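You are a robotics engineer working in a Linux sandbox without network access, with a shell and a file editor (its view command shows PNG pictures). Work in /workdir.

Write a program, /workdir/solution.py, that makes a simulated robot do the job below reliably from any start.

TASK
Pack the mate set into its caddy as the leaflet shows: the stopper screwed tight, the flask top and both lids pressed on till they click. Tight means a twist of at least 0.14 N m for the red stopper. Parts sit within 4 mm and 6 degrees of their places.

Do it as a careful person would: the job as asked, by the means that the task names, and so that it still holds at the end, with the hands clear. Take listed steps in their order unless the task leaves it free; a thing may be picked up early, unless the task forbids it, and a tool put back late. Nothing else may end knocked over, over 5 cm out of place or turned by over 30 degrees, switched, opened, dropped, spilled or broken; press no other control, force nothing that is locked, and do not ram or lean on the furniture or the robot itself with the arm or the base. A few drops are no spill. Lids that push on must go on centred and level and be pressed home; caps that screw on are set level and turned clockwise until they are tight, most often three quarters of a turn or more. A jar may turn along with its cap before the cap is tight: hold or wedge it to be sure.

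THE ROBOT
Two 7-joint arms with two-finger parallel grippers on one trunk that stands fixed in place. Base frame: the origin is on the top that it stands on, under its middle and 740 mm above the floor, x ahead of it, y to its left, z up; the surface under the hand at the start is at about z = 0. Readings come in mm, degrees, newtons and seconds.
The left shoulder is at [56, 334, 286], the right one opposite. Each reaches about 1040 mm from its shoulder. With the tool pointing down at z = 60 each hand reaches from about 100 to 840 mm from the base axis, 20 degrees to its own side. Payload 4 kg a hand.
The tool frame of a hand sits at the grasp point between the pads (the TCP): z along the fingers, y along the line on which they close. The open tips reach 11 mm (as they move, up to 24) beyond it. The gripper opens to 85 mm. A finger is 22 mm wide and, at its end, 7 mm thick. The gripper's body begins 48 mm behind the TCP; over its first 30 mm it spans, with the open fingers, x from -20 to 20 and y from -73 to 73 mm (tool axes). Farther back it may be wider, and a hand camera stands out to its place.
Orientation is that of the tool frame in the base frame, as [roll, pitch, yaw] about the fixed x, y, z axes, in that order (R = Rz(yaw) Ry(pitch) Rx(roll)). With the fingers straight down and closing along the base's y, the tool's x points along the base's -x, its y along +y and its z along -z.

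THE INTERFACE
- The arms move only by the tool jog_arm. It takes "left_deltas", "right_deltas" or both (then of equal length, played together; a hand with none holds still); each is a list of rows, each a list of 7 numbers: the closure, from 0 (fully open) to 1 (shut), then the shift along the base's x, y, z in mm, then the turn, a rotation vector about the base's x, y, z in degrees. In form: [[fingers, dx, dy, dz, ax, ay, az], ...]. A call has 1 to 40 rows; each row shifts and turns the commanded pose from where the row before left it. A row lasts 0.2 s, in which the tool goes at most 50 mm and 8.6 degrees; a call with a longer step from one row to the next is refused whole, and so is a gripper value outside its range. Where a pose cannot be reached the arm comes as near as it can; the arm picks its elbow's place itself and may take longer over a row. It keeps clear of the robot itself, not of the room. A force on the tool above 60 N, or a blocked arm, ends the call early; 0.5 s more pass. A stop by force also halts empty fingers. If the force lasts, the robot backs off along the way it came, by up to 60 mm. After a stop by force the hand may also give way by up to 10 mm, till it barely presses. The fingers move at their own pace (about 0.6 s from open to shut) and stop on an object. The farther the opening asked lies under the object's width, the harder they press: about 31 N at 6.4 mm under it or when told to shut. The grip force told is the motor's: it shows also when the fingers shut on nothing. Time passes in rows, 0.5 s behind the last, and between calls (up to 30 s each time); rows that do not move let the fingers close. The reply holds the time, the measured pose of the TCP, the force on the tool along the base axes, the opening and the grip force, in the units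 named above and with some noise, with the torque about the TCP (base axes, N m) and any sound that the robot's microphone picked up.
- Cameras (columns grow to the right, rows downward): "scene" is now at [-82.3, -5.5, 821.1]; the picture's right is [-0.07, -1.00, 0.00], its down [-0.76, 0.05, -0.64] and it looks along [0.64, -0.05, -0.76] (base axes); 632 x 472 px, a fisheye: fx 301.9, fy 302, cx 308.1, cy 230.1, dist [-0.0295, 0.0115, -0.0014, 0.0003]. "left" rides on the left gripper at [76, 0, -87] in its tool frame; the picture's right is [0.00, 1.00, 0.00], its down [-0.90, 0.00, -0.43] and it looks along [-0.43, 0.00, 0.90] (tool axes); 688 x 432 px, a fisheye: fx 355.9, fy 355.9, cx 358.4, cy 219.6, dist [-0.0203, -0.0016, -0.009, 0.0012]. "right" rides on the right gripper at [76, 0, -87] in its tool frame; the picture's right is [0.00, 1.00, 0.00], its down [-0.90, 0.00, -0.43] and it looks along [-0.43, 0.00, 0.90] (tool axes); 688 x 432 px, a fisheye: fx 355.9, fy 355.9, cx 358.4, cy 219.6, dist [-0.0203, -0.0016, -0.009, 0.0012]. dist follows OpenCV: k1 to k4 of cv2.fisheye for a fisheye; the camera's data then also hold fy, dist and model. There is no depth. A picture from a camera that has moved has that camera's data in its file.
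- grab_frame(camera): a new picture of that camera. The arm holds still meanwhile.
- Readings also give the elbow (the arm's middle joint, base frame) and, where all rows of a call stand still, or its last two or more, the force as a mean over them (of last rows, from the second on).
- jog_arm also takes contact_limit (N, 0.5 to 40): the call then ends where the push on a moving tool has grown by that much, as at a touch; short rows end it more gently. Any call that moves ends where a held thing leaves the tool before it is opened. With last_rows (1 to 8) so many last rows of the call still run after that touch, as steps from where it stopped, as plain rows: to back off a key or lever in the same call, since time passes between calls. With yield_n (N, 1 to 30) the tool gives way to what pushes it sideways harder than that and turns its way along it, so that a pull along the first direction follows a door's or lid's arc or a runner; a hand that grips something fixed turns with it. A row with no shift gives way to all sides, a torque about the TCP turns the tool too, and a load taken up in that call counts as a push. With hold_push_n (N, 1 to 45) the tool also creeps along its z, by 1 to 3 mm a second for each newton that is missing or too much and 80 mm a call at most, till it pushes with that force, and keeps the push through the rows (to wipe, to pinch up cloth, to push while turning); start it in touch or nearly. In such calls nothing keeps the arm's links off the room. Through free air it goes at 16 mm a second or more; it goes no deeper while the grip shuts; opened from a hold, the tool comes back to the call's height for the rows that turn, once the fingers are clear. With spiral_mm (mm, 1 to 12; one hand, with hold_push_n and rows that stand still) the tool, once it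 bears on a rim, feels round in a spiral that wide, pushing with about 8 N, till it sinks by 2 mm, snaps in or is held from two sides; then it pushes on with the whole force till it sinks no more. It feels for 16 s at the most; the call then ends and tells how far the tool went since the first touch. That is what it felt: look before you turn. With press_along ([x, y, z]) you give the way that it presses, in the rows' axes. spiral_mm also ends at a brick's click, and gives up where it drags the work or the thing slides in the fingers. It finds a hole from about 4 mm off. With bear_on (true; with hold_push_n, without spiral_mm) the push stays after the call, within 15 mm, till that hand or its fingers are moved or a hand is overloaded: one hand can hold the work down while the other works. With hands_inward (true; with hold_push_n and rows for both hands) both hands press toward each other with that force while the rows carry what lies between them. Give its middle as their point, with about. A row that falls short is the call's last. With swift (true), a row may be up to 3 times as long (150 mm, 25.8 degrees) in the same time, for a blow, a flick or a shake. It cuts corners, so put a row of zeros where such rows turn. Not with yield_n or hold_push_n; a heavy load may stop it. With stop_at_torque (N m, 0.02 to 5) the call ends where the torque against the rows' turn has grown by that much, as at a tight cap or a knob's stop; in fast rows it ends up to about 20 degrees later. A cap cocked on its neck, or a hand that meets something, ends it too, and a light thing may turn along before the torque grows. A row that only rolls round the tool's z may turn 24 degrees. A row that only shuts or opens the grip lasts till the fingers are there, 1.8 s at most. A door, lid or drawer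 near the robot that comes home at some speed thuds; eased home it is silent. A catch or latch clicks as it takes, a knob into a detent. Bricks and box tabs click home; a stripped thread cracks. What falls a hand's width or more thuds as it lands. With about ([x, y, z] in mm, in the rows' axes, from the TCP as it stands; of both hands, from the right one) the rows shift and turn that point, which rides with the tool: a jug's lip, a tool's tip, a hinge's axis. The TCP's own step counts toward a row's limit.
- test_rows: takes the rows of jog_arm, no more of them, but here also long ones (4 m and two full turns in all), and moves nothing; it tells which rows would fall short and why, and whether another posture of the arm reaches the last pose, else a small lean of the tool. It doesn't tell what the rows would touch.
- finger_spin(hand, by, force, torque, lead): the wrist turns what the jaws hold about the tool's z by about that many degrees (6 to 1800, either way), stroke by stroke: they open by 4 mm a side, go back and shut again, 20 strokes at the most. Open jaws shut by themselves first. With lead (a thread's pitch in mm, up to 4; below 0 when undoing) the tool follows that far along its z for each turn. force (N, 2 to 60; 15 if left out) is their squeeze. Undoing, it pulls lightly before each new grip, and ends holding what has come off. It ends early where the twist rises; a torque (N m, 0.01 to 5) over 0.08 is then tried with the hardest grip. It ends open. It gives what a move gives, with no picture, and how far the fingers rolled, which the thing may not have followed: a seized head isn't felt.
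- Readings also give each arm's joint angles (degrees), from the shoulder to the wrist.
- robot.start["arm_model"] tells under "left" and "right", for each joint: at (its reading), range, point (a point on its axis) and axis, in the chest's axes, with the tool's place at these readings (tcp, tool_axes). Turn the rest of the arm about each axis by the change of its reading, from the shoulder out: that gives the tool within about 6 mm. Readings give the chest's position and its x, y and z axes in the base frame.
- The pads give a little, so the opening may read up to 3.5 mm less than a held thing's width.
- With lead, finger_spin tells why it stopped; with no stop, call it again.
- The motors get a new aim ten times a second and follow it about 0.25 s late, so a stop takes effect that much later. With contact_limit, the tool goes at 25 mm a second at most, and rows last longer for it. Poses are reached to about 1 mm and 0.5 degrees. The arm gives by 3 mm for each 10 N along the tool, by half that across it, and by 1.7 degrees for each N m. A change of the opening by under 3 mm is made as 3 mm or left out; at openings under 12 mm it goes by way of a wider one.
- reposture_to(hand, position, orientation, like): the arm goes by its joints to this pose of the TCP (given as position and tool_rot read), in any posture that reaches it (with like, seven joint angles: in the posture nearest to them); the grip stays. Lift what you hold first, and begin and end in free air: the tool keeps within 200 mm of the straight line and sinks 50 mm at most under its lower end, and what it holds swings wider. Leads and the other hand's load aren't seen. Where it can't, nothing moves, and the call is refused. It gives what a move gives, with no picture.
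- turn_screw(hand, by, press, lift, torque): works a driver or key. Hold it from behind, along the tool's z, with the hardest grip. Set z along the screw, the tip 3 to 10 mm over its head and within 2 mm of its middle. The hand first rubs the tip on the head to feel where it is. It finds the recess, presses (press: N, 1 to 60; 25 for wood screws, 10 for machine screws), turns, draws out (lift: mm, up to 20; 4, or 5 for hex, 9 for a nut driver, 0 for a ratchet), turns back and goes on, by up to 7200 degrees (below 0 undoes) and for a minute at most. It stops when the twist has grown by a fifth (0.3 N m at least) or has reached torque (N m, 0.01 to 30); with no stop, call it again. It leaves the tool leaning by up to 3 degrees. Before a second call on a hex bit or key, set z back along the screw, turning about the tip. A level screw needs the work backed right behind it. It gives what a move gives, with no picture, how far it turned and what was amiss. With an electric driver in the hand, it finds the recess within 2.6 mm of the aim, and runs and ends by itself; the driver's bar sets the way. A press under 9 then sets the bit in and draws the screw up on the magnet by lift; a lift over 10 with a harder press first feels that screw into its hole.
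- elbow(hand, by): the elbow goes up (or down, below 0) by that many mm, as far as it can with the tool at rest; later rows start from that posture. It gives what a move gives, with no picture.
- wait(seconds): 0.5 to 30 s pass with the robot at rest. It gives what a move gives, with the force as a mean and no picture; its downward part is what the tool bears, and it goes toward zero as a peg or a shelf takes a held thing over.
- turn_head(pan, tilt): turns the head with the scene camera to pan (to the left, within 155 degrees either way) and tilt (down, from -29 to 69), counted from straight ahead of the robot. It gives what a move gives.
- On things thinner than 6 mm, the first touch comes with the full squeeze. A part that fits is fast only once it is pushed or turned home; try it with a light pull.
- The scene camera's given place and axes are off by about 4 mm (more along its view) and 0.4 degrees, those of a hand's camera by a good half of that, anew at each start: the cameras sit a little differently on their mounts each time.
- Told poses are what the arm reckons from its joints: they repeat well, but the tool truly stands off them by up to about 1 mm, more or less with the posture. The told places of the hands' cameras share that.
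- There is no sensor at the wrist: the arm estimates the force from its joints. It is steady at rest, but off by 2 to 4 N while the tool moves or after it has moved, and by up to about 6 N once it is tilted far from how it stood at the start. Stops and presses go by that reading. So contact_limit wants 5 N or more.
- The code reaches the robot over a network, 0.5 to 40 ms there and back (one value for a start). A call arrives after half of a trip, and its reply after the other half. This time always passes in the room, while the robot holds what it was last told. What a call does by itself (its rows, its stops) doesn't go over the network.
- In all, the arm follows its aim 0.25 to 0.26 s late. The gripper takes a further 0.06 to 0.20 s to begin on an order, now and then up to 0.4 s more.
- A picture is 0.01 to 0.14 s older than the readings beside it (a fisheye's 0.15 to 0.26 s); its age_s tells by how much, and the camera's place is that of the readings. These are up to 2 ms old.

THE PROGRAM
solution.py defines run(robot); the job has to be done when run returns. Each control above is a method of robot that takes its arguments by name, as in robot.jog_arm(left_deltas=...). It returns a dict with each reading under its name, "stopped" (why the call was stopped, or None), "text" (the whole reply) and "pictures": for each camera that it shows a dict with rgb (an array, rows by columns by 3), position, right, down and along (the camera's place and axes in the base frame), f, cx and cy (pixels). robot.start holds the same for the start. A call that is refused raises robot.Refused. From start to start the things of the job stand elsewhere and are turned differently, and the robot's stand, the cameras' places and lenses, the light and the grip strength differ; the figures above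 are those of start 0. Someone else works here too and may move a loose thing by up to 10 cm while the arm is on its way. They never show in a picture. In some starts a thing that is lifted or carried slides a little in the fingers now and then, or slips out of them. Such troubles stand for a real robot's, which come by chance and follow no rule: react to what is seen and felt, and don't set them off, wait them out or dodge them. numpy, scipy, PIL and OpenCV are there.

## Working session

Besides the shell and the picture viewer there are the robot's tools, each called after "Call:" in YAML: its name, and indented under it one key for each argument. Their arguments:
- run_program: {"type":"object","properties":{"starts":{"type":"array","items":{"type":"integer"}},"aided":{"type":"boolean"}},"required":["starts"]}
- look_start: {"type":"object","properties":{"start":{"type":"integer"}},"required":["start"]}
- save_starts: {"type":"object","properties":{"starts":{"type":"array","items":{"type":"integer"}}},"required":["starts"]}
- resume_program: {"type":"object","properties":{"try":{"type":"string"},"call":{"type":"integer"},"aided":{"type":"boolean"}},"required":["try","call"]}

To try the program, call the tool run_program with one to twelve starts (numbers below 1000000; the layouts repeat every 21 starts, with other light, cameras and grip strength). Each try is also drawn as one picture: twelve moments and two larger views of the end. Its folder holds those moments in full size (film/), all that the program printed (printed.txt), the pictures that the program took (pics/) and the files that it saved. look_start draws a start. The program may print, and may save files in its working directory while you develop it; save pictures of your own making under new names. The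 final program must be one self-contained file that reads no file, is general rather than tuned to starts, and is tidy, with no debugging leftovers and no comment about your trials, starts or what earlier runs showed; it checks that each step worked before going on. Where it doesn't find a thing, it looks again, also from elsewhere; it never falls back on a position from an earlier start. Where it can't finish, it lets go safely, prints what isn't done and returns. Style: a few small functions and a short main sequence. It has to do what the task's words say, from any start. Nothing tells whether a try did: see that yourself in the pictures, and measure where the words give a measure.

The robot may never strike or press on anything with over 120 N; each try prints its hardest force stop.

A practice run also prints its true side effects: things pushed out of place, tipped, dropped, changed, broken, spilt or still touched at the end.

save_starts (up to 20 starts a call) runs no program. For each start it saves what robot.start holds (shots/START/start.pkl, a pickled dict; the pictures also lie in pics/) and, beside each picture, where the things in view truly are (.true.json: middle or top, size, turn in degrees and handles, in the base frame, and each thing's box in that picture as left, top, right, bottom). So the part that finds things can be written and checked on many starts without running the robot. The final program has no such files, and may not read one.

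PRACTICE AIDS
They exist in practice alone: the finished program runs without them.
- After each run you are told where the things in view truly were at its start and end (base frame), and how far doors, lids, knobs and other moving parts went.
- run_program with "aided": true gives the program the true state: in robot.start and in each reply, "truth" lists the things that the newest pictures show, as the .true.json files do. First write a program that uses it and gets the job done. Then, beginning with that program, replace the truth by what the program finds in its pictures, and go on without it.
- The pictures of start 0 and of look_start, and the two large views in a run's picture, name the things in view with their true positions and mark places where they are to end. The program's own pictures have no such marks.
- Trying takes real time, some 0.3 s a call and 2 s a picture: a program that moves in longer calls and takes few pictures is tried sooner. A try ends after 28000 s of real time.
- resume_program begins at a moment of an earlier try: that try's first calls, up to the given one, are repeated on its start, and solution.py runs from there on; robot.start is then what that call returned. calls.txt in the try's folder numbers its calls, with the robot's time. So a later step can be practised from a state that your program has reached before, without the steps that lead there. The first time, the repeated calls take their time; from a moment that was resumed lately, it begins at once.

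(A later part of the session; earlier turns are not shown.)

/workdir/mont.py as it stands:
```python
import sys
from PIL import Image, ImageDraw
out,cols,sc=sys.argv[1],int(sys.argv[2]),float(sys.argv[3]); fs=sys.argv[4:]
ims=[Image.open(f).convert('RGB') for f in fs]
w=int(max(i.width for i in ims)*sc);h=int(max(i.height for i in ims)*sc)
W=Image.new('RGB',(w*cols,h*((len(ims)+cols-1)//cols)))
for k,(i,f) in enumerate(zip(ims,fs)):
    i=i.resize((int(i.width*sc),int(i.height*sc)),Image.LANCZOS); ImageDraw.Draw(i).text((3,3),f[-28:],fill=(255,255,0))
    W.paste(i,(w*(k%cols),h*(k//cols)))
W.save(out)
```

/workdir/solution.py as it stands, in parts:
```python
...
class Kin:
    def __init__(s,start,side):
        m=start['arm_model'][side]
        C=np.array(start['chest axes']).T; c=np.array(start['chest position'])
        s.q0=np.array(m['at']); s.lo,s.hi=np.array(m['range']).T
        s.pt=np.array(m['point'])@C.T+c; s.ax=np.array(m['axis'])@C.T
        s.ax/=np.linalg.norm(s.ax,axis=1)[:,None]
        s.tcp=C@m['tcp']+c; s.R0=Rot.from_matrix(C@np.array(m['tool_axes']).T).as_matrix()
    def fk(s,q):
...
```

View /workdir/v/a.png

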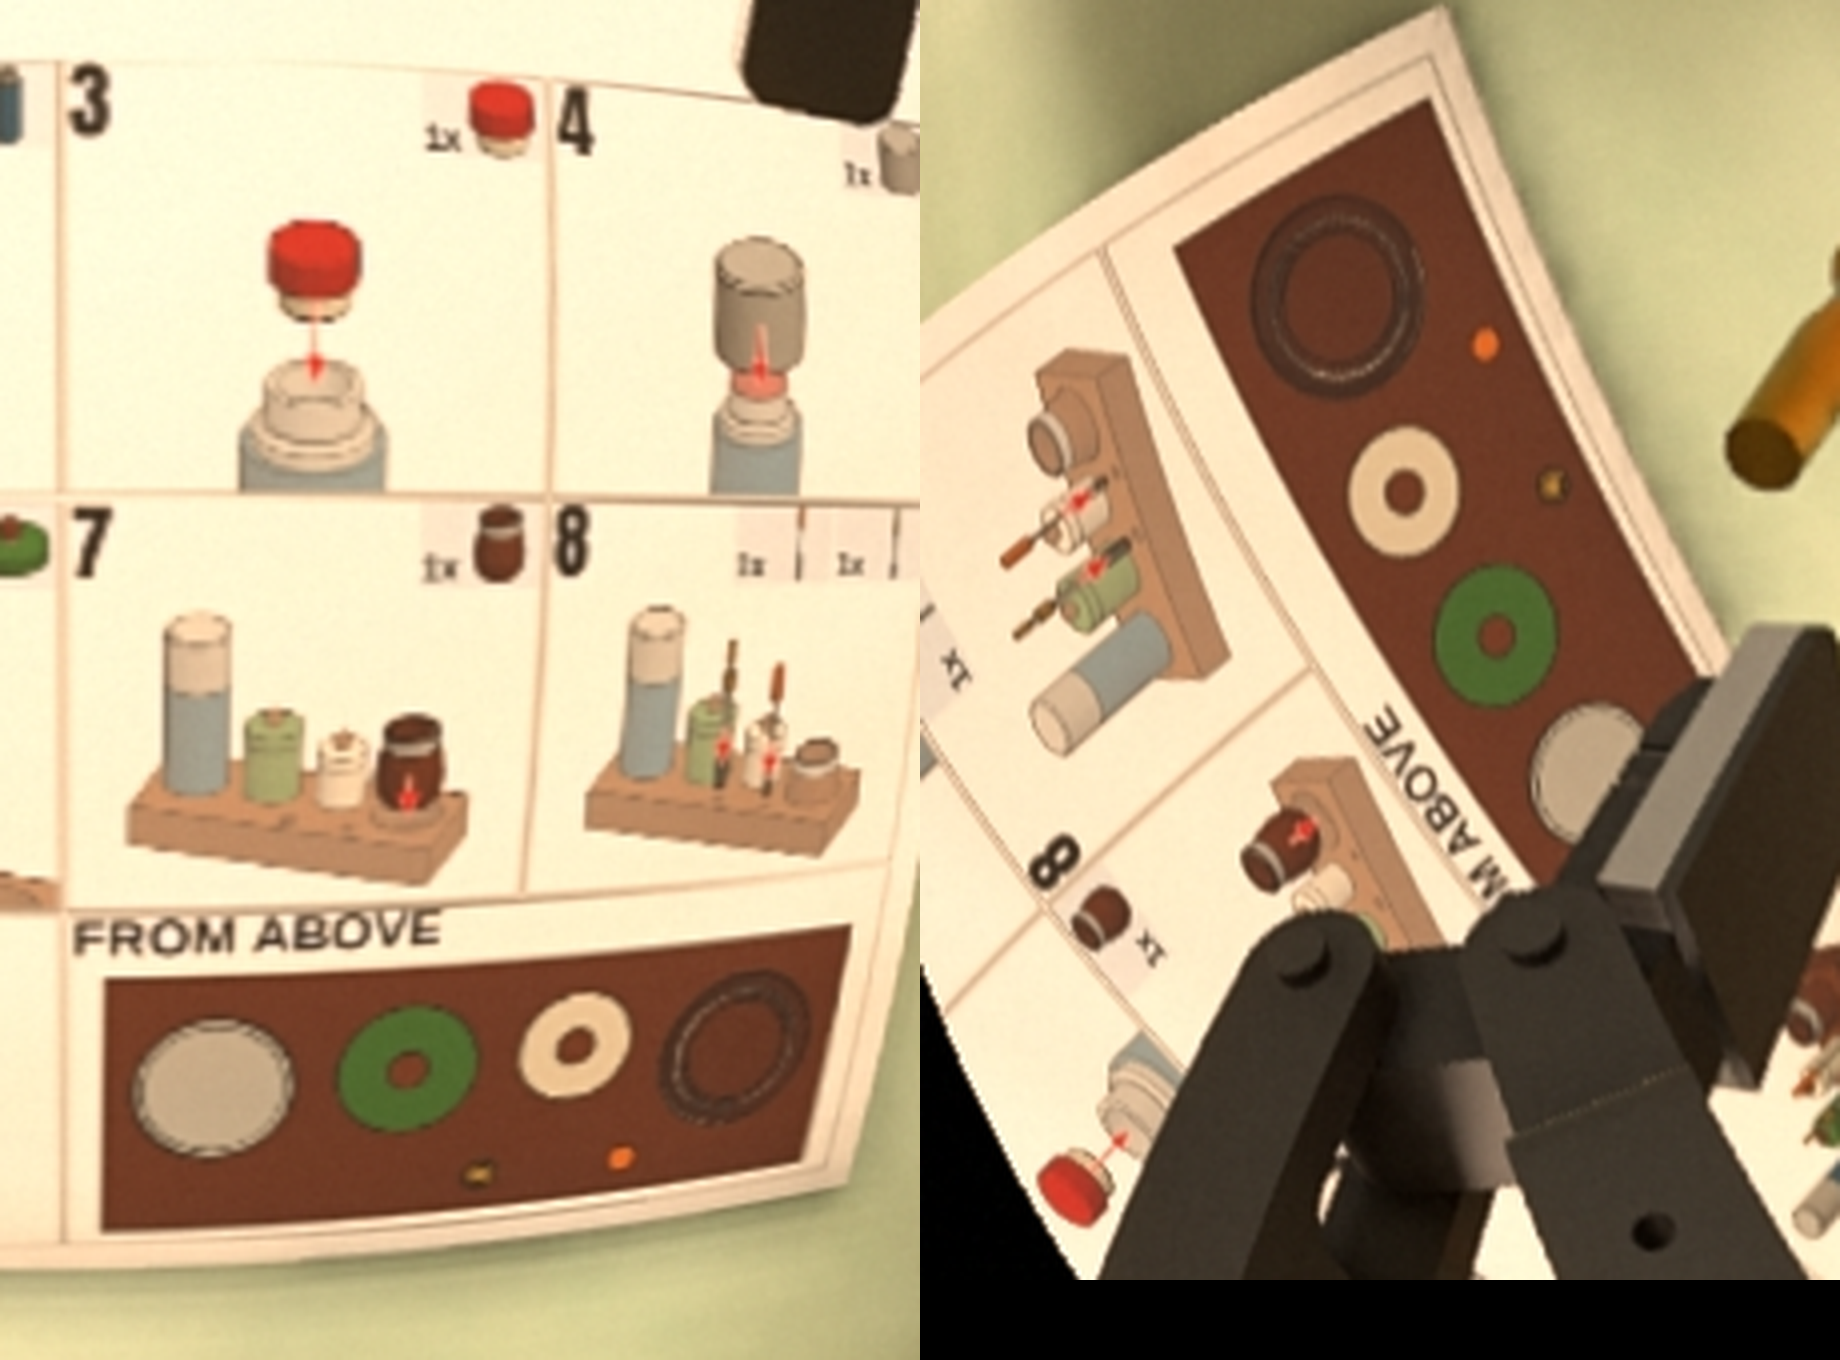

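Call:
look_start:
  start: 15

```text
clock: 0.0
left_position: [492.2, 231.1, 297.9]
left_tool_rot: [-179.9, 0.1, -179.9]
left_wrist_force: [0.0, 0.2, 0.1]
left_torque: [-0.02, 0.0, -0.03]
left_width: 85.2
left_grasp_force: 0.1
left_joint angles: [-26.0, 32.6, -65.5, 83.4, 29.6, 82.7, 140.3]
left_elbow: [255.0, 435.0, 644.1]
right_position: [426.9, -171.4, 299.6]
right_tool_rot: [-180.0, 0.0, 179.8]
right_wrist_force: [-0.3, -0.1, 0.1]
right_torque: [0.03, -0.07, -0.01]
right_width: 85.2
right_grasp_force: 0.1
right_joint angles: [-6.6, 17.5, -39.8, 91.6, 11.5, 75.1, 144.9]
right_elbow: [181.0, -351.1, 688.0]
chest position: [0.0, -0.2, 285.8]
chest axes: [[1.0, 0.0, 0.0], [0.0, 1.0, 0.0], [0.0, 0.0, 1.0]]
head pan, tilt: [14.6, 63.7]
pictures: runs/006_start15/pics/000_scene.png, runs/006_start15/pics/000_right.png, runs/006_start15/pics/000_left.png
```

```bash
cd /workdir; python3 mont.py v/a.png 4 0.78 $(for i in 7 8 9 10 11 12 13 14 15 16 17 18 19; do echo shots/$i/pics/000_scene.png; done); python3 mont.py v/b.png 2 1.3 runs/006_start15/pics/*.png
```

```text
(no output)
```

View /workdir/v/a.png

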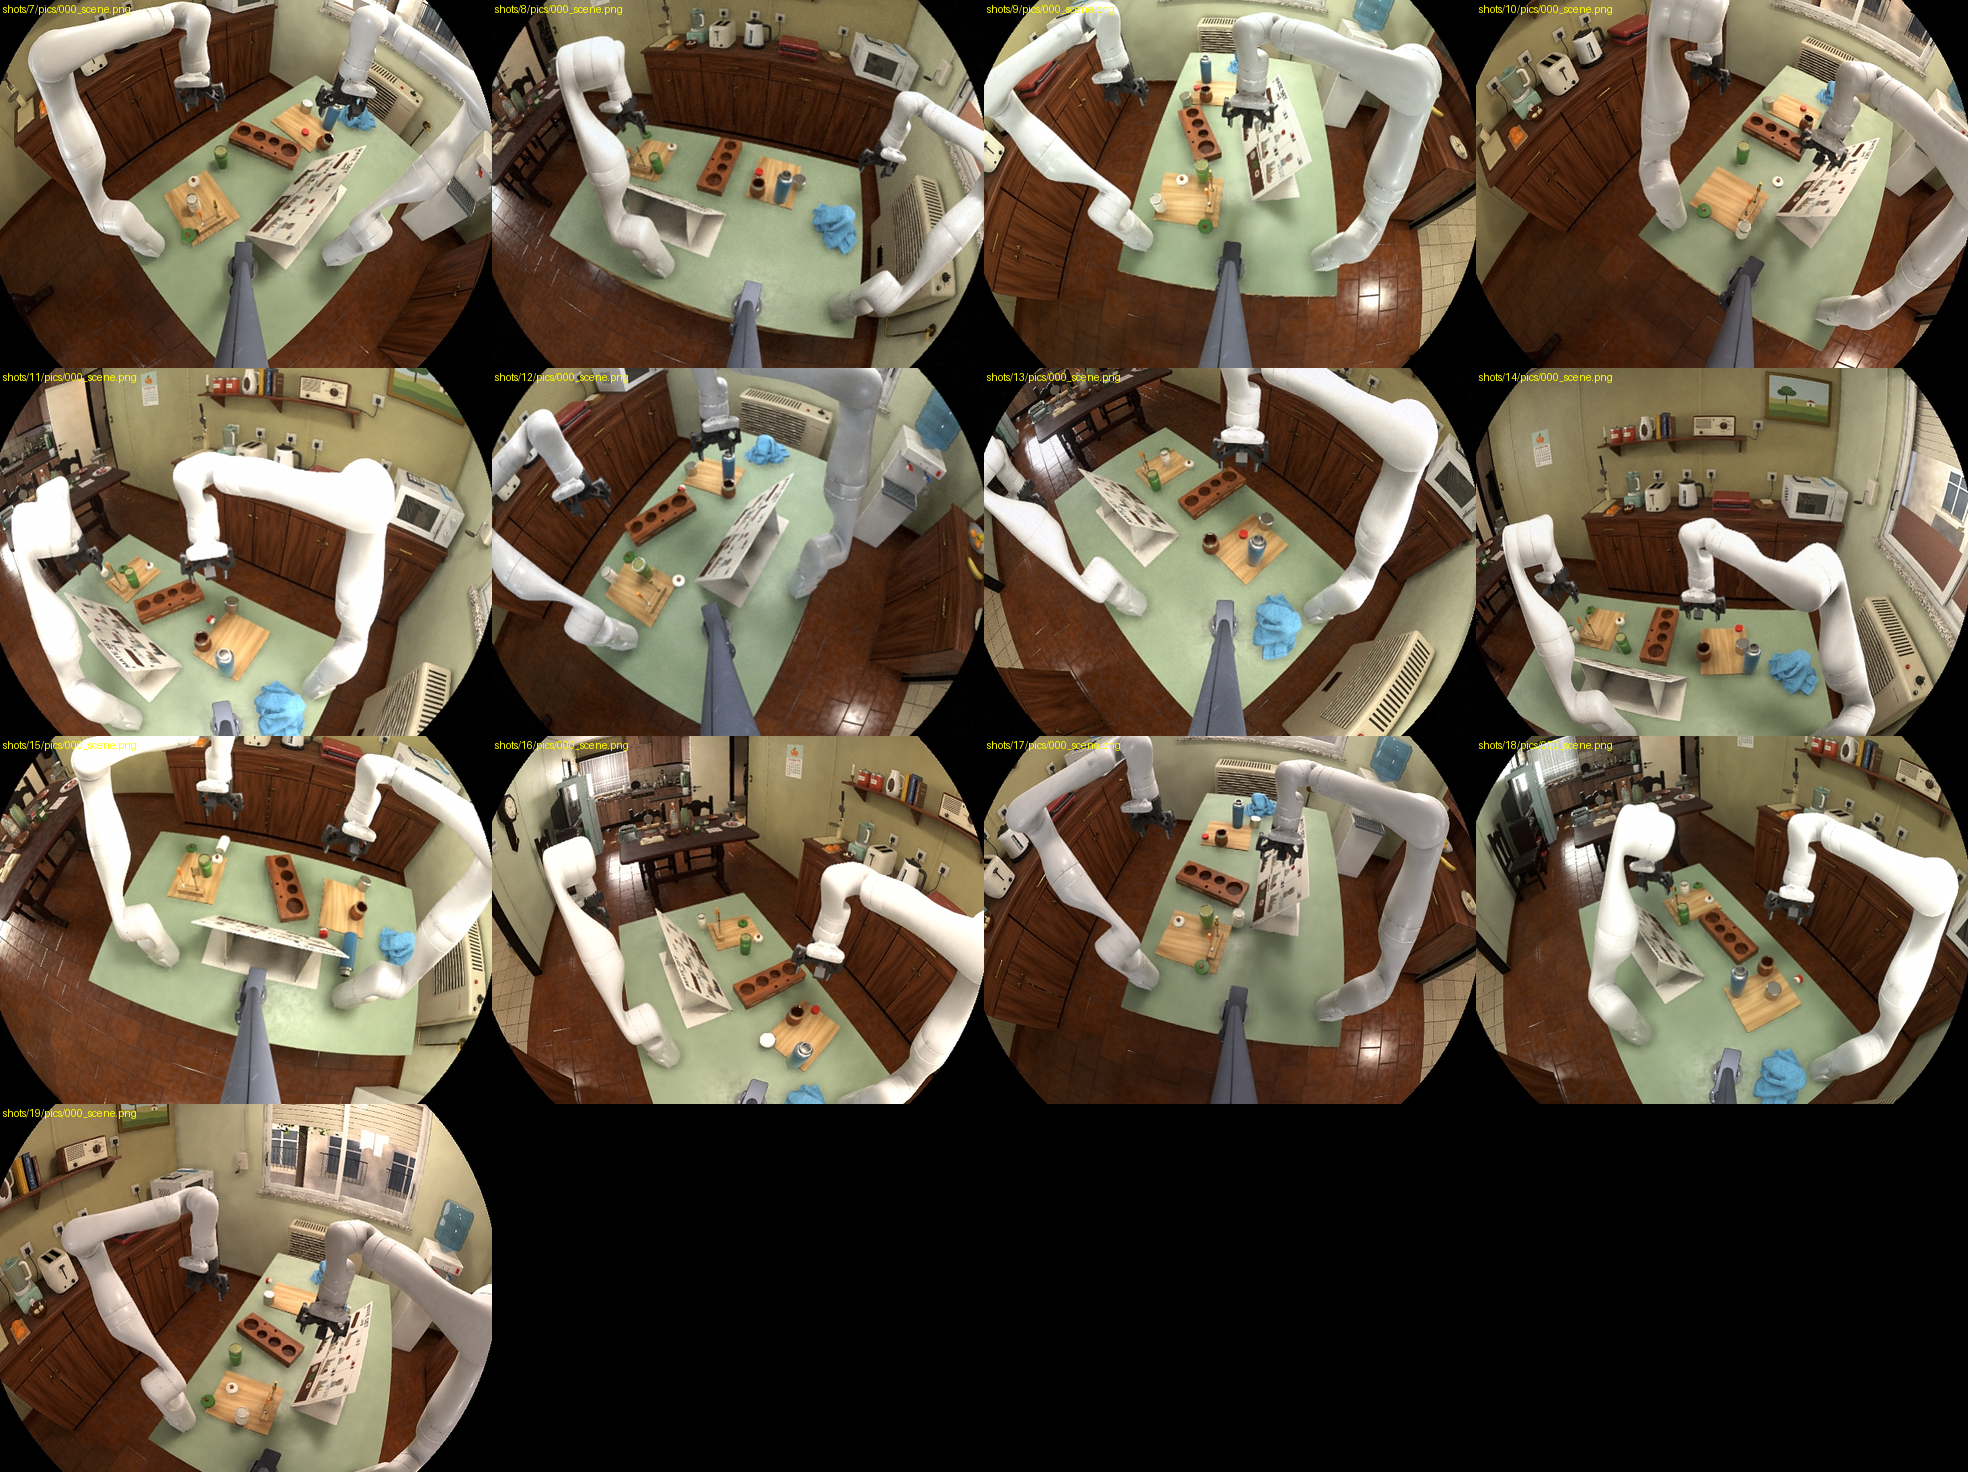

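View /workdir/v/b.png

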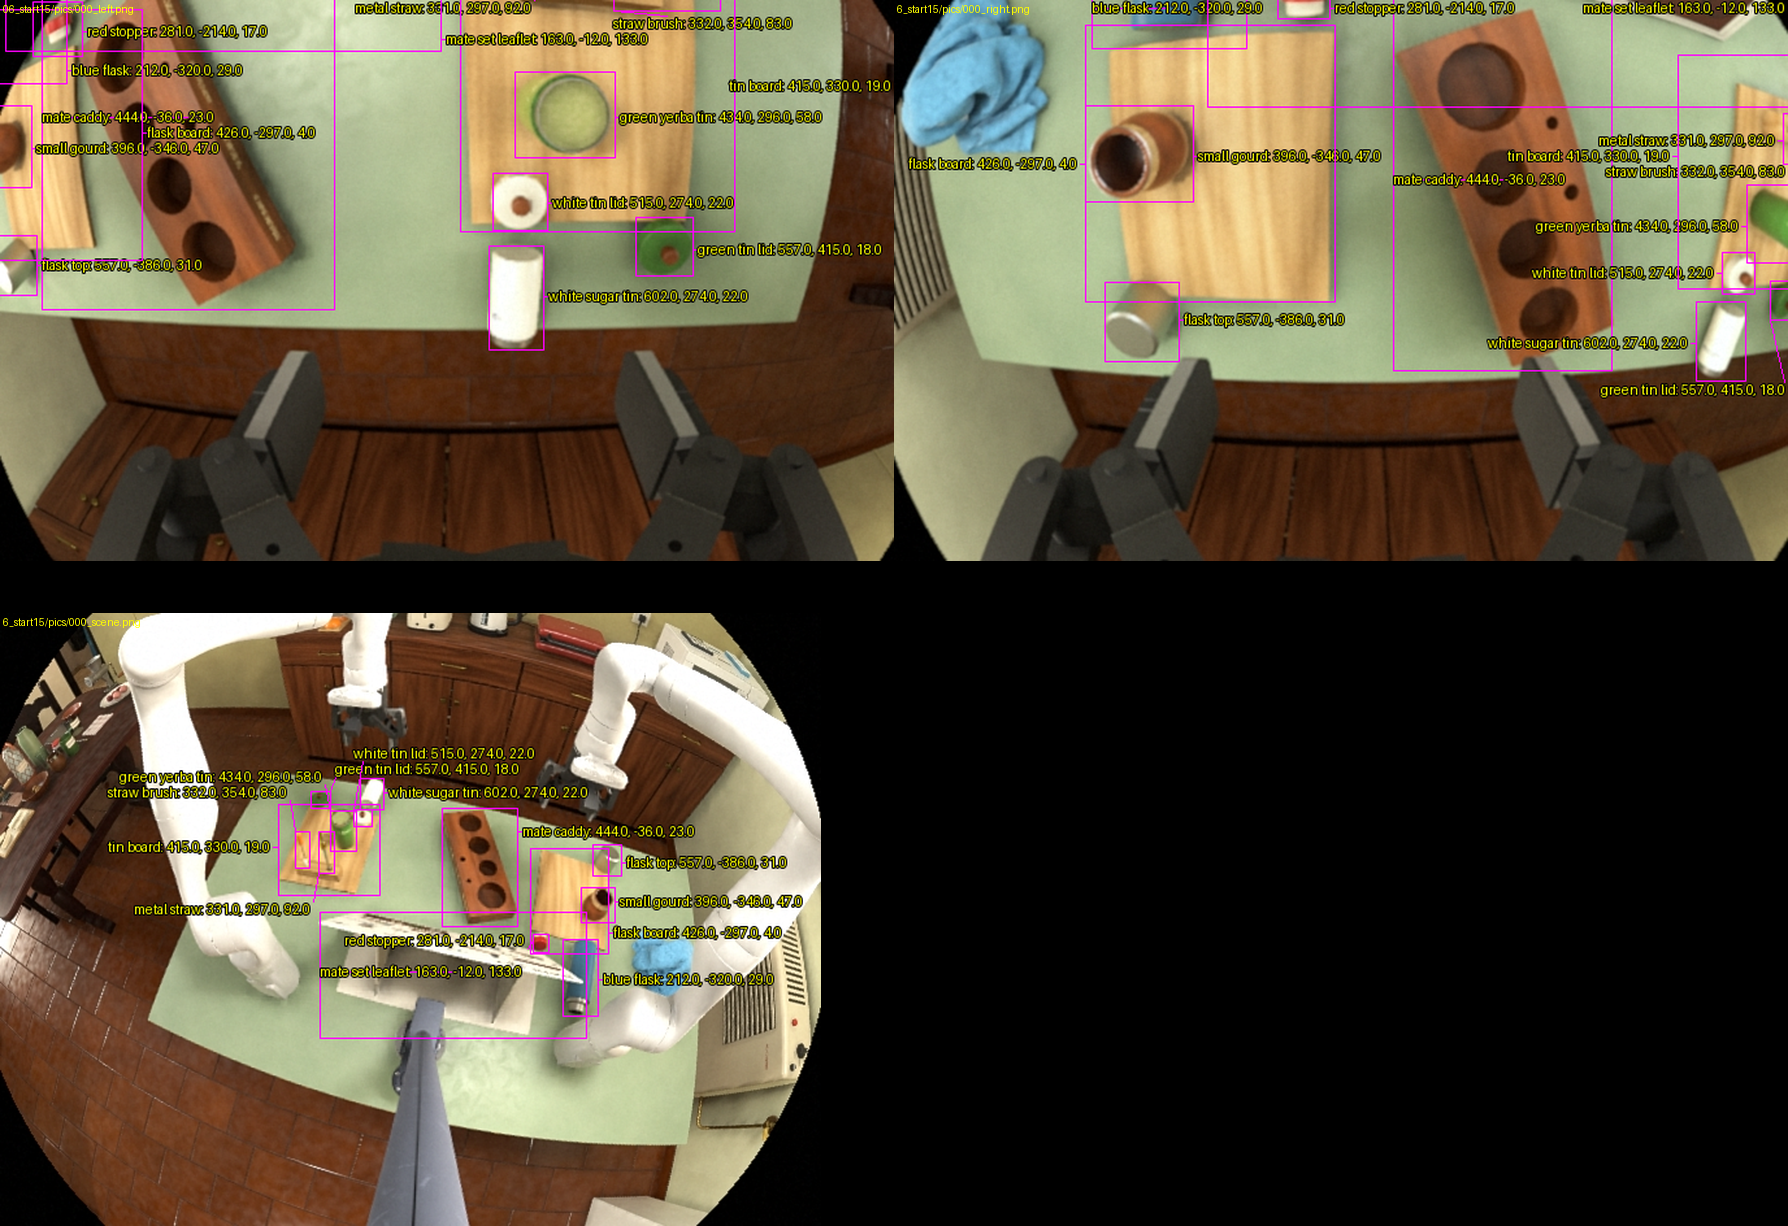

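```bash
cd /workdir; mkdir -p src
cat > src/a_geom.py <<'E'
import cv2
import numpy as np
from scipy.spatial.transform import Rotation

UP = np.array([0.0, 0.0, 1.0])


# ---------------------------------------------------------------- geometry (mm, degrees, 4 x 4 poses)

def norm(v):
    return np.linalg.norm(v, axis=-1)


def unit(v):
    return v / np.maximum(norm(v), 1e-9)[..., None]


def angle(a, b):
    return np.degrees(np.arccos(np.clip((unit(a) * unit(b)).sum(-1), -1, 1)))


def pose(position=(0, 0, 0), axes=np.eye(3)):
    position = np.asarray(position, float)
    out = np.zeros(np.broadcast_shapes(position.shape[:-1], axes.shape[:-2]) + (4, 4))
    out[..., :3, :3], out[..., :3, 3], out[..., 3, 3] = axes, position, 1
    return out


def turn(axis, degrees):
    """Poses that turn about the x, y or z axis (0, 1, 2)."""
    a, i, j = np.radians(degrees), (axis + 1) % 3, (axis + 2) % 3
    out = np.zeros(np.shape(a) + (4, 4)) + np.eye(4)
    out[..., i, i] = out[..., j, j] = np.cos(a)
    out[..., j, i], out[..., i, j] = np.sin(a), -np.sin(a)
    return out


def upright(position, axis=UP):
    """The pose at a position whose z lies along an axis, by the shortest turn."""
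    axis = unit(np.asarray(axis, float))
    heading = np.degrees(np.arctan2(axis[..., 1], axis[..., 0]))
    return pose(position) @ turn(2, heading) @ turn(1, angle(axis, UP)) @ turn(2, -heading)


def apply(poses, points):
    return np.asarray(points, float) @ np.swapaxes(poses[..., :3, :3], -1, -2) + poses[..., None, :3, 3]


def shifted(poses, by):
    return pose(by) @ poses


def grid(*ranges):
    return [a.ravel() for a in np.meshgrid(*ranges, indexing="ij")]


class Solid:
    """A box (three half sizes) or a cylinder (radius, half height) around a pose."""

    def __init__(self, place, half, margin=0.0):
        self.place, self.half, self.margin = place, np.array(half, float), margin

    def distance(self, points):
        local = np.abs((points - self.place[:3, 3]) @ self.place[:3, :3])
        sides = [local[..., 0], local[..., 1]] if len(self.half) == 3 else [np.hypot(local[..., 0], local[..., 1])]
        gaps = [side - half for side, half in zip(sides + [local[..., 2]], self.half)]
        outside = np.sqrt(sum(np.maximum(gap, 0) ** 2 for gap in gaps))
        return outside + np.minimum(np.maximum.reduce(gaps), 0) - self.margin


def rod(a, b, radius, margin=0.0):
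    a, b = np.asarray(a, float), np.asarray(b, float)
    return Solid(upright((a + b) / 2, b - a), (radius, norm(b - a) / 2), margin)


def clearance(centres, radii, solids):
    """The least gap between each set of balls and the solids or the table."""
    least = (centres[..., 2] - radii).min(-1)
    for solid in solids:
        least = np.minimum(least, (solid.distance(centres) - radii).min(-1))
    return least
E
cat > src/b_arm.py <<'E'


# ---------------------------------------------------------------- the arm's shape and reach

OPEN = 85.0
CAMERA = pose((76, 0, -87), np.array([[0, 1, 0], [-0.9026, 0, -0.4305], [-0.4305, 0, 0.9026]]).T)
TWISTS = np.array([0.0, -25, 25, -50, 50, -80, 80])


def tip_reach(width):
    """How far the finger tips stand beyond the TCP at an opening."""
    return np.sqrt(57.15 ** 2 - (width / 2 - 5) ** 2) - 32.1


def hand_balls(width):
    """Balls (x, y, z, radius in the tool frame) that fill the gripper and its camera."""
    y, z = width / 2, tip_reach(width)
    half = [(x, y + 3.5, z - back, 3.5) for x in (-8, 0, 8) for back in (3, 13, 24)]
    half += [(x, y + out, z - back, r) for x in (-5, 5) for out, back, r in ((7, 26, 7), (11, 40, 10), (16, 54, 13))]
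    half += [(x, 42 + width / 5, -72, 15) for x in (-5, 5)] + [(0, 22, -68, 20), (0, 36, -95, 20)]
    half += [(78, 34, -102, 17), (78, 12, -102, 17)]
    middle = [(0, 0, -68, 20), (0, 0, -108, 37), (0, 0, -135, 39), (52, 0, -118, 18)]
    return np.array(half + [(x, -y, z, r) for x, y, z, r in half] + middle)


def wrap(degrees):
    return (degrees + 180) % 360 - 180


class Linkage:
    """An arm whose joints, when all read zero, turn about z, y, z, y, z, y and z."""

    def __init__(self, start, side):
        model, chest = start["arm_model"][side], pose(start["chest position"], np.array(start["chest axes"]).T)
        self.low, self.high = np.array(model["range"]).T
        points, axes, back = [], [], chest
        for point, axis, reading in zip(model["point"], unit(np.array(model["axis"])), model["at"]):
            points.append(apply(back, [point])[0])
            axes.append(back[:3, :3] @ axis)
            undo = Rotation.from_rotvec(-reading * axis, degrees=True).as_matrix()
            back = back @ pose(point, undo) @ pose(-np.array(point))
        tool = back @ pose(model["tcp"], np.array(model["tool_axes"]).T)
        self.signs = np.sign(np.sum(axes, 1))
        self.shoulder = np.r_[points[0][:2], points[1][2]]
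        self.links = np.diff([self.shoulder, points[2], points[3], points[5]], axis=0)
        self.tool = pose(tool[:3, 3] - points[5], np.round(tool[:3, :3]))

    def frames(self, joints):
        """The elbow's and the wrist's place and the tool's pose."""
        a = np.moveaxis(joints * self.signs, -1, 0)
        upper = pose(self.shoulder) @ turn(2, a[0]) @ turn(1, a[1]) @ pose(self.links[0]) @ turn(2, a[2])
        elbow = upper @ pose(self.links[1])
        wrist = elbow @ turn(1, a[3]) @ pose(self.links[2])
        return elbow[..., :3, 3], wrist[..., :3, 3], wrist @ turn(2, a[4]) @ turn(1, a[5]) @ turn(2, a[6]) @ self.tool

    def solve(self, tools, twist, bend):
        """Joint angles for tool poses, given joint 3 and the sign of joint 6; NaN where there are none."""
        hand = tools @ np.linalg.inv(self.tool)
        goal, (first, second, third) = hand[..., :3, 3] - self.shoulder, self.links
        roll = turn(2, twist * self.signs[2])
        upper = first @ roll[..., :3, :3] + second
        with np.errstate(invalid="ignore"):
            span = (norm(goal) ** 2 - norm(upper) ** 2 - third @ third) / 2 - upper[..., 1] * third[1]
            a4 = np.degrees(np.arctan2(upper[..., 0], upper[..., 2])
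                            + np.arccos(span / third[2] / norm(upper[..., ::2])))
            arm = pose(first) @ roll @ pose(second) @ turn(1, a4) @ pose(third)
            tip = arm[..., :3, 3]
            a2 = np.degrees(np.arctan2(-tip[..., 0], tip[..., 2]) + np.arccos(goal[..., 2] / norm(tip[..., ::2])))
        arm = turn(1, a2) @ arm
        a1 = np.degrees(np.arctan2(goal[..., 1], goal[..., 0]) - np.arctan2(arm[..., 1, 3], arm[..., 0, 3]))
        rest = np.swapaxes((turn(2, a1) @ arm)[..., :3, :3], -1, -2) @ hand[..., :3, :3]
        a5 = np.degrees(np.arctan2(bend * rest[..., 1, 2], bend * rest[..., 0, 2]))
        a6 = bend * np.degrees(np.arccos(np.clip(rest[..., 2, 2], -1, 1)))
        a7 = np.degrees(np.arctan2(bend * rest[..., 2, 1], -bend * rest[..., 2, 0]))
        return wrap(np.stack(np.broadcast_arrays(a1, a2, twist * self.signs[2], a4, a5, a6, a7), -1) * self.signs)

    def slack(self, joints):
        """Degrees left to the nearest joint limit; below zero where a posture can't be had."""
        return np.nan_to_num(np.minimum(joints - self.low, self.high - joints).min(-1), nan=-1.0)

    def limb_balls(self, joints):
        elbow, wrist, tool = self.frames(joints)
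        flange = tool[..., :3, 3] - 185 * tool[..., :3, 2]
        spans = [(self.shoulder, elbow, 8), (elbow, wrist, 7), (wrist, flange, 4)]
        centres = [a + (b - a) * step / n for a, b, n in spans for step in range(1, n + 1)]
        radii = np.array([54] * 6 + [62, 68, 58] + [48] * 4 + [50, 56, 52, 46, 44, 44], float)
        return np.stack(centres, -2), radii, tool
E
cat > t_kin.py <<'E'
import pickle,time
exec(open('src/a_geom.py').read()+open('src/b_arm.py').read())
np.set_printoptions(precision=1,suppress=True)
s=pickle.load(open('shots/3/start.pkl','rb'))
for side in ('left','right'):
    L=Linkage(s,side); print(L.signs,L.shoulder,L.links,L.tool)
    q=np.array(s[side+'_joint angles']); e,w,T=L.frames(q); print(T[:3,3],s[side+'_position'],e,s[side+'_elbow'])
    print(L.solve(T,q[2],1),q)
    Q=np.random.uniform(L.low,L.high,(20000,7)); t=time.time(); T=L.frames(Q)[2]; S=L.solve(T,Q[:,2],np.sign(Q[:,5])); print(time.time()-t)
    print(np.nanmax(abs(L.frames(S)[2]-T)), np.mean(abs(S-Q).max(1)<.1))
E
python3 t_kin.py
```

```text
[-1.  1.  1.  1.  1.  1.  1.] [ 59.9 330.2 285.7] [[ -0.   11.8 210.4]
 [  0.   -6.4 210.4]
 [ -0.   -6.5 314.4]] [[ -1.   -0.   -0.    0.1]
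 [  0.   -1.   -0.   -0.1]
 [ -0.   -0.    1.  309.5]
 [  0.    0.    0.    1. ]]
[459.   24.2 364.4] [459.1, 23.7, 364.5] [222.9 230.8 660.7] [223.1, 230.8, 661.0]
[ 33.   27.1  -8.   60.8   3.6  92.4 140. ] [ 33.   27.1  -8.   60.8   3.6  92.4 140. ]
0.18143749237060547
0.8893699128346952 0.4703
[ 1.  1. -1.  1. -1.  1. -1.] [  59.9 -329.8  285.7] [[ -0.  -11.8 210.4]
 [ -0.1   6.4 210.5]
 [ -0.    6.6 314.4]] [[ -1.    0.   -0.    0. ]
 [ -0.   -1.    0.    0.2]
 [ -0.    0.    1.  309.5]
 [  0.    0.    0.    1. ]]
[ 426.9 -457.9  271.3] [426.9, -458.0, 271.2] [ 188.6 -281.4  683.6] [188.8, -282.0, 684.1]
[  24.1   18.3   57.9   99.5  -16.4   71.4 -142. ] [  24.1   18.3   57.9   99.5  -16.4   71.4 -142. ]
0.07985162734985352
0.775701221721647 0.4913
```

```bash
cd /workdir; cat > src/c_motion.py <<'E'


# ---------------------------------------------------------------- moving an arm

DOWN = turn(1, 180)
POLE = [rod((0, 0, 0), (0, 0, 130), 50), rod((-15, 0, 100), (-40, 0, 760), 40), rod((-70, 0, 740), (-70, 0, 880), 80)]
LIMB_MARGIN, TRAVEL_MARGIN = 12.0, 18.0


class Setback(Exception):
    """A step didn't work, and may be tried afresh."""


class Arm(Linkage):
    def __init__(self, cell, side):
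        super().__init__(cell.robot.start, side)
        self.cell, self.side = cell, side
        self.closure, self.load, self.grip = 0.0, None, None

    def read(self, what):
        return np.array(self.cell.reply[f"{self.side}_{what}"], float)

    @property
    def joints(self):
        return self.read("joint angles")

    @property
    def at(self):
        return pose(self.read("position"), Rotation.from_euler("xyz", self.read("tool_rot"), degrees=True).as_matrix())

    @property
    def other(self):
        return next(arm for arm in self.cell.arms if arm is not self)

    def solids(self):
        elbow, wrist, tool = self.frames(self.joints)
        return [rod(self.shoulder * (1, 1, 0), self.shoulder, 5, 55), rod(self.shoulder, elbow, 5, 70),
                rod(elbow, wrist, 5, 60), rod(wrist, apply(tool, [(0, 0, -120)])[0], 5, 50),
                Solid(tool @ pose((0, 0, -45)), (22, 73, 65), 10), Solid(tool @ pose((60, 0, -105)), (38, 52, 22), 10)]

    def limb_room(self, joints):
        centres, radii, _ = self.limb_balls(joints)
        room = clearance(centres, radii, self.cell.tall_solids() + POLE + self.other.solids())
        own_base = clearance(centres[..., 12:, :], radii[12:], self.solids()[:1])
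        return np.minimum(np.minimum(room, own_base) - LIMB_MARGIN, (centres[..., 0] + 260).min(-1))

    def hand_room(self, tools, balls, solids):
        centres = apply(tools, balls[:, :3])
        robot = clearance(centres + UP * 0, balls[:, 3], POLE + self.other.solids() + self.solids()[:1])
        return np.minimum(robot, clearance(centres, balls[:, 3], solids))

    def room(self, joints):
        balls = hand_balls(self.read("width"))
        if self.load:
            balls = np.r_[balls, self.load.balls(self.grip)]
        return np.minimum(self.limb_room(joints), self.hand_room(self.frames(joints)[2], balls, self.cell.solids()))

    def postures(self, paths):
        """For each path of tool poses, the handiest posture at each of its poses, and a cost (inf: none)."""
        twists, bends = grid(TWISTS, (1, -1))
        joints = self.solve(paths[:, None], twists[:, None], bends[:, None])
        slack = self.slack(joints).min(-1)
        smooth = np.abs(np.diff(joints, axis=-2, prepend=joints[..., :1, :])).max((-1, -2)) < 35
        usable = (slack > 8) & smooth & (np.abs(joints[..., 5]).min(-1) > 8)
        room = np.full(slack.shape, -1.0)
        room[usable] = self.limb_room(joints[usable]).min(-1)
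        effort = np.abs(joints[..., 0, :] - self.joints) @ (1, 1, 1, 1, 0.6, 0.6, 0.25)
        cost = (effort / 200 + np.abs(twists) / 100 + np.maximum(0, 25 - slack) / 12
                + np.maximum(0, 40 - room) / 25 + np.maximum(0, 25 - np.abs(joints[..., 5]).min(-1)) / 12)
        cost = np.where(room > 0, cost, np.inf)
        best = np.arange(len(paths)), cost.argmin(1)
        return joints[best], cost[best]

    def route(self, goal):
        """Postures that lead to the goal through free air, raising the arm no more than it takes."""
        here, dice = self.joints, np.random.default_rng(0)
        margin = min(TRAVEL_MARGIN, self.room(np.array([here, goal])).min() - 1.5)
        for attempt in range(80):
            lift = np.array([0, -1, 0, 0, 0, 0.8 * np.sign(here[5]), 0]) * (0, 5, 10, 16, 24, 32, 42, 55)[attempt % 8]
            vias = np.array([here, goal]) + lift + dice.normal(0, 4 * (attempt // 8), (2, 7))
            way = [here, *np.clip(vias, self.low + 4, self.high - 4), goal] if attempt else [here, goal]
            if all(self.room(np.linspace(a, b, 3 + int(np.abs(b - a).sum() / 2))).min() >= margin
                   for a, b in zip(way, way[1:])):
                return way
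        return None

    def travel(self, goal, tool=None):
        """Goes to a posture by the joints; False if there is no way."""
        way = self.route(goal)
        if way is None:
            return False
        stops = [q for a, b in zip(way, way[1:])
                 for q in np.linspace(a, b, 2 + int(np.abs((b - a) * (1, 1, 1, 1, .7, .7, .3)).max() / 40))[1:]]
        for stop in stops:
            target = tool if stop is stops[-1] and tool is not None else self.frames(stop)[2]
            try:
                self.do("reposture_to", hand=self.side, position=target[:3, 3].tolist(), like=stop.tolist(),
                        orientation=Rotation.from_matrix(target[:3, :3]).as_euler("xyz", degrees=True).tolist())
            except self.cell.robot.Refused as refusal:
                print("DBG refused", refusal, stop.round())
                return False
        return True

    def do(self, control, **arguments):
        self.cell.reply = getattr(self.cell.robot, control)(**arguments)
        return self.cell.reply

    def jog(self, rows, **options):
        rows = [[self.closure, *map(float, row)] for row in rows]
        return self.do("jog_arm", **{f"{self.side}_deltas": rows}, **options)

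    def slide(self, goal, step=20.0, **options):
        """Moves the tool straight to a pose."""
        here = self.at
        shift = goal[:3, 3] - here[:3, 3]
        spin = Rotation.from_matrix(goal[:3, :3] @ here[:3, :3].T).as_rotvec(degrees=True)
        count = int(min(38, 1 + max(norm(shift) / step, norm(spin) / 5)))
        return self.jog([np.r_[shift, spin] / count] * count + [np.zeros(6)] * 2, **options)

    def fingers(self, width):
        self.closure = float(np.clip(1 - width / OPEN, 0, 1))
        return self.jog([np.zeros(6)] * 3)
E
cat > dev0.py <<'E'

import pickle
np.set_printoptions(precision=1,suppress=True,linewidth=200)
def truth_solids(T):
    S=[]
    for t in T.values():
        if 'size' not in t: S.append(Solid(pose([*t['centre'][:2],55]),(120,55))); continue
        s=np.array(t['size']); c=np.array(t['centre'])
        if s[0]>100: S.append(Solid(pose(c)@turn(2,t['yaw']),s/2))
        elif t['tilt']<30: S.append(Solid(pose(c),(s[0]/2+3,s[2]/2+3)))
        else: S.append(Solid(pose(c),(max(s)/2,s[0]/2+3)))
    return S
class Cell:
    def __init__(s,robot):
        s.robot=robot; s.reply=robot.start; s.arms=[Arm(s,'left'),Arm(s,'right')]
        s.T={t['name']:t for t in robot.start['truth']}; s.shots=[]
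    def solids(s): return truth_solids(s.T)
    def tall_solids(s): return truth_solids(s.T)
    def shoot(s,cam,tag):
        r=s.robot.grab_frame(camera=cam); p=r['pictures'][cam]
        s.T.update({t['name']:t for t in r['truth']})
        s.shots.append(dict(tag=tag,cam=cam,pic=p,truth=dict(s.T),reply={k:v for k,v in s.reply.items() if k not in('pictures','truth')}))
    def goto(s,arm,tools,extra=0):
        q,c=arm.postures(tools[:,None]); c=c+extra
        room=arm.hand_room(tools,hand_balls(arm.read('width')),s.solids())
        c[room<15]=np.inf
        for i in np.argsort(c)[:4]:
            if np.isfinite(c[i]) and arm.travel(q[i,0],tools[i]):
                print(arm.side,s.reply['clock'],arm.joints,q[i,0],norm(arm.at[:3,3]-tools[i,:3,3]).round(2),s.reply['stopped']); return True
        return False
    def park(s,arm):
        sg=np.sign(arm.shoulder[1])
        return s.goto(arm,pose([330,sg*520,440])@turn(2,np.arange(0,360,30))@DOWN)
E
cat src/[abc]_*.py dev0.py > solution.py; cat >> solution.py <<'E'
def run(robot):
    c=Cell(robot); L,R=c.arms
    c.T.setdefault('mate set leaflet',dict(name='mate set leaflet',centre=[165,-20,133],size=[420,193,265],yaw=88,tilt=0))
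    for a in c.arms: a.slide(shifted(a.at,[0,0,100]),40)
    for a in c.arms: c.park(a)
    for arm,names in ((L,['green yerba tin','white sugar tin','green tin lid','white tin lid','metal straw','straw brush','mate caddy']),(R,['blue flask','flask top','red stopper','small gourd','mate caddy'])):
        for n in names:
            t=c.T[n]; D=40+t['size'][2]*.5+(100 if 'caddy' in n else 20)
            for lean,azs in ((0,[0]),(0,[180]),(45,range(0,360,30))):
                az,dd=grid(np.array(azs,float),[0,30,60])
                tools=pose(t['centre'])@turn(2,az)@turn(1,-lean)@DOWN@pose(np.c_[0*dd,0*dd,-D-dd])
                if c.goto(arm,tools,dd/30): c.shoot(arm.side,n)
                else: print('none',n,lean)
        c.park(arm)
    # hands look at each other
    c.goto(L,pose([[480,130,400]])@turn(2,90)@DOWN)
    for w in (85,40,0):
        L.fingers(w)
        c.goto(R,pose([[480,-120,400]])@turn(2,90)@turn(1,-55)@DOWN); c.shoot('right','hand%d'%w); c.shoot('left','self%d'%w)
        c.goto(L,pose([[480,130,400]])@turn(2,0)@DOWN); c.shoot('right','handb%d'%w)
        c.goto(L,pose([[480,130,400]])@turn(2,90)@DOWN)
    pickle.dump(c.shots,open('shots.pkl','wb'))
E
```

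```text
(no output)
```

Call:
run_program:
  starts: [4]
  aided: true

```text
start 4: the program ran to its end; ended at 393 s after 173 calls; force stops 0; side effects: none; picture: runs/007_start4/film.png
truly, at the start (base frame, mm): mate caddy middle [436.0, -15.0, 23.0], turned 30.0 degrees; blue flask middle [357.0, -374.0, 91.0], turned -131.0 degrees; green yerba tin middle [401.0, 239.0, 58.0], turned 8.0 degrees; white sugar tin middle [402.0, 356.0, 51.0], turned -145.0 degrees; small gourd middle [339.0, -223.0, 47.0], turned 79.0 degrees; metal straw middle [341.0, 306.0, 92.0], turned 80.0 degrees; straw brush middle [353.0, 362.0, 83.0], turned 80.0 degrees; red stopper middle [543.0, -280.0, 23.0], turned 18.0 degrees; flask top middle [473.0, -378.0, 35.0], turned 90.0 degrees; green tin lid middle [562.0, 402.0, 19.0], turned 46.0 degrees; white tin lid middle [498.0, 198.0, 20.0], turned -54.0 degrees; tin board middle [430.0, 321.0, 19.0], turned 80.0 degrees; flask board middle [427.0, -287.0, 4.0], turned 84.0 degrees
truly, at the end (base frame, mm): mate caddy middle [436.0, -15.0, 23.0], turned 30.0 degrees; blue flask middle [357.0, -374.0, 91.0], turned -131.0 degrees; green yerba tin middle [401.0, 239.0, 58.0], turned 8.0 degrees; white sugar tin middle [402.0, 356.0, 51.0], turned -145.0 degrees; small gourd middle [339.0, -223.0, 47.0], turned 79.0 degrees; metal straw middle [341.0, 306.0, 92.0], turned 80.0 degrees; straw brush middle [353.0, 362.0, 83.0], turned 80.0 degrees; red stopper middle [543.0, -280.0, 23.0], turned 18.0 degrees; flask top middle [473.0, -378.0, 35.0], turned 90.0 degrees; green tin lid middle [562.0, 402.0, 19.0], turned 46.0 degrees; white tin lid middle [498.0, 198.0, 20.0], turned -54.0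 degrees; flask board middle [427.0, -287.0, 4.0], turned 84.0 degrees; tin board middle [430.0, 321.0, 19.0], turned 80.0 degrees
 69.9 -28.7] 0.47 None
right 245.0 [  26.4   34.7   49.2  109.2  -33.5   51.8 -140.4] [  27.1   34.9   50.   109.3  -33.9   51.8 -140.2] 0.81 None
right 258.0 [ 25.1  33.9  47.1 109.4 -32.1  50.8  38.3] [ 27.1  34.9  50.  109.3 -33.9  51.9  39.8] 0.86 None
right 267.0 [ 28.8  46.   -0.7 101.   42.9  66.3  31.1] [ 29.2  45.9   0.  101.   42.4  66.2  31.4] 0.58 None
right 276.0 [-23.   48.2 -49.6  94.2  42.2  58.  139.4] [-23.2  48.3 -50.   94.3  42.3  58.1 139.1] 0.61 None
right 286.4 [-21.8  47.  -46.8  94.2  39.4  56.7 -38.4] [-23.3  48.3 -50.   94.3  42.3  58.1 -40.8] 0.22 None
right 293.5 [ 38.5  47.   -1.2 106.   59.4  55.6  32.9] [ 39.2  46.7   0.  106.2  58.7  54.7  33.4] 0.93 None
right 303.3 [ 16.7   6.8  -4.5 120.2   0.8  53.3 158.6] [ 20.8   6.4   0.  120.4   0.   53.2 159.2] 0.46 None
right 315.8 [ 22.1  13.1   1.5 126.7  -0.4  40.1 -20.3] [ 20.7  13.2   0.  126.6   0.   40.2 -20.7] 0.44 None
right 318.9 [ -4.3  48.3  -0.1  88.5 -18.   85.1 -17.6] [ -4.2  48.5   0.   88.2 -18.   85.5 -17.4] 0.31 None
right 328.3 [ 39.6  30.8  -0.3  88.    0.3  61.4 140. ] [ 39.8  30.8   0.   88.1   0.   61.1 140.2] 0.75 None
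right 338.9 [ 40.6  30.7   1.4  88.4  -1.   60.9 -38.9] [ 39.8  30.8   0.   88.1   0.   61.1 -39.8] 0.62 None
right 341.7 [  2.4  47.9  -0.3  84.6 -40.1  76.3 -42.4] [  2.6  47.7   0.   84.6 -40.2  76.4 -42.5] 0.81 None
right 345.4 [-32.2   2.3   3.6  79.7  -0.3  97.8 -54.4] [-35.3   2.5   0.   79.5   0.   97.9 -54.7] 0.86 None
left 351.4 [24.6 21.2 -0.8 63.   0.1 95.7 64.7] [25.3 21.3  0.  63.   0.  95.8 64.7] 0.41 None
right 356.0 [ -5.9  17.6   0.2  92.7 -55.1  83.2 -69.8] [ -6.1  17.6   0.   92.7 -55.1  83.2 -69.9] 0.5 None
left 361.3 [ 23.4  21.2  -3.1  63.2   1.2  95.4 153.9] [ 25.3  21.3   0.   63.    0.   95.8 154.7] 0.32 None
left 366.6 [26.8 21.4  2.2 62.7 -0.6 96.1 65.3] [25.3 21.3  0.  63.   0.  95.8 64.7] 0.57 None
right 369.1 [ -5.9  17.5   0.2  92.7 -55.1  83.2 -69.8] [ -6.1  17.6   0.   92.7 -55.1  83.2 -69.9] 0.5 None
left 374.4 [ 23.4  21.3  -3.1  63.    1.1  95.7 153.9] [ 25.3  21.3   0.   63.    0.   95.8 154.7] 0.54 None
left 379.6 [26.5 21.3  2.2 63.  -0.8 95.9 65.6] [25.3 21.3  0.  63.   0.  95.8 64.7] 0.51 None
right 381.9 [ -5.9  17.5   0.2  92.7 -55.1  83.2 -69.8] [ -6.1  17.6   0.   92.7 -55.1  83.2 -69.9] 0.5 None
left 387.2 [ 23.3  21.3  -3.3  63.    1.3  95.7 153.8] [ 25.3  21.3   0.   63.    0.   95.8 154.7] 0.3 None
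left 392.5 [27.  21.3  2.8 62.9 -0.9 95.9 65.8] [25.3 21.3  0.  63.   0.  95.8 64.7] 0.36 None
```

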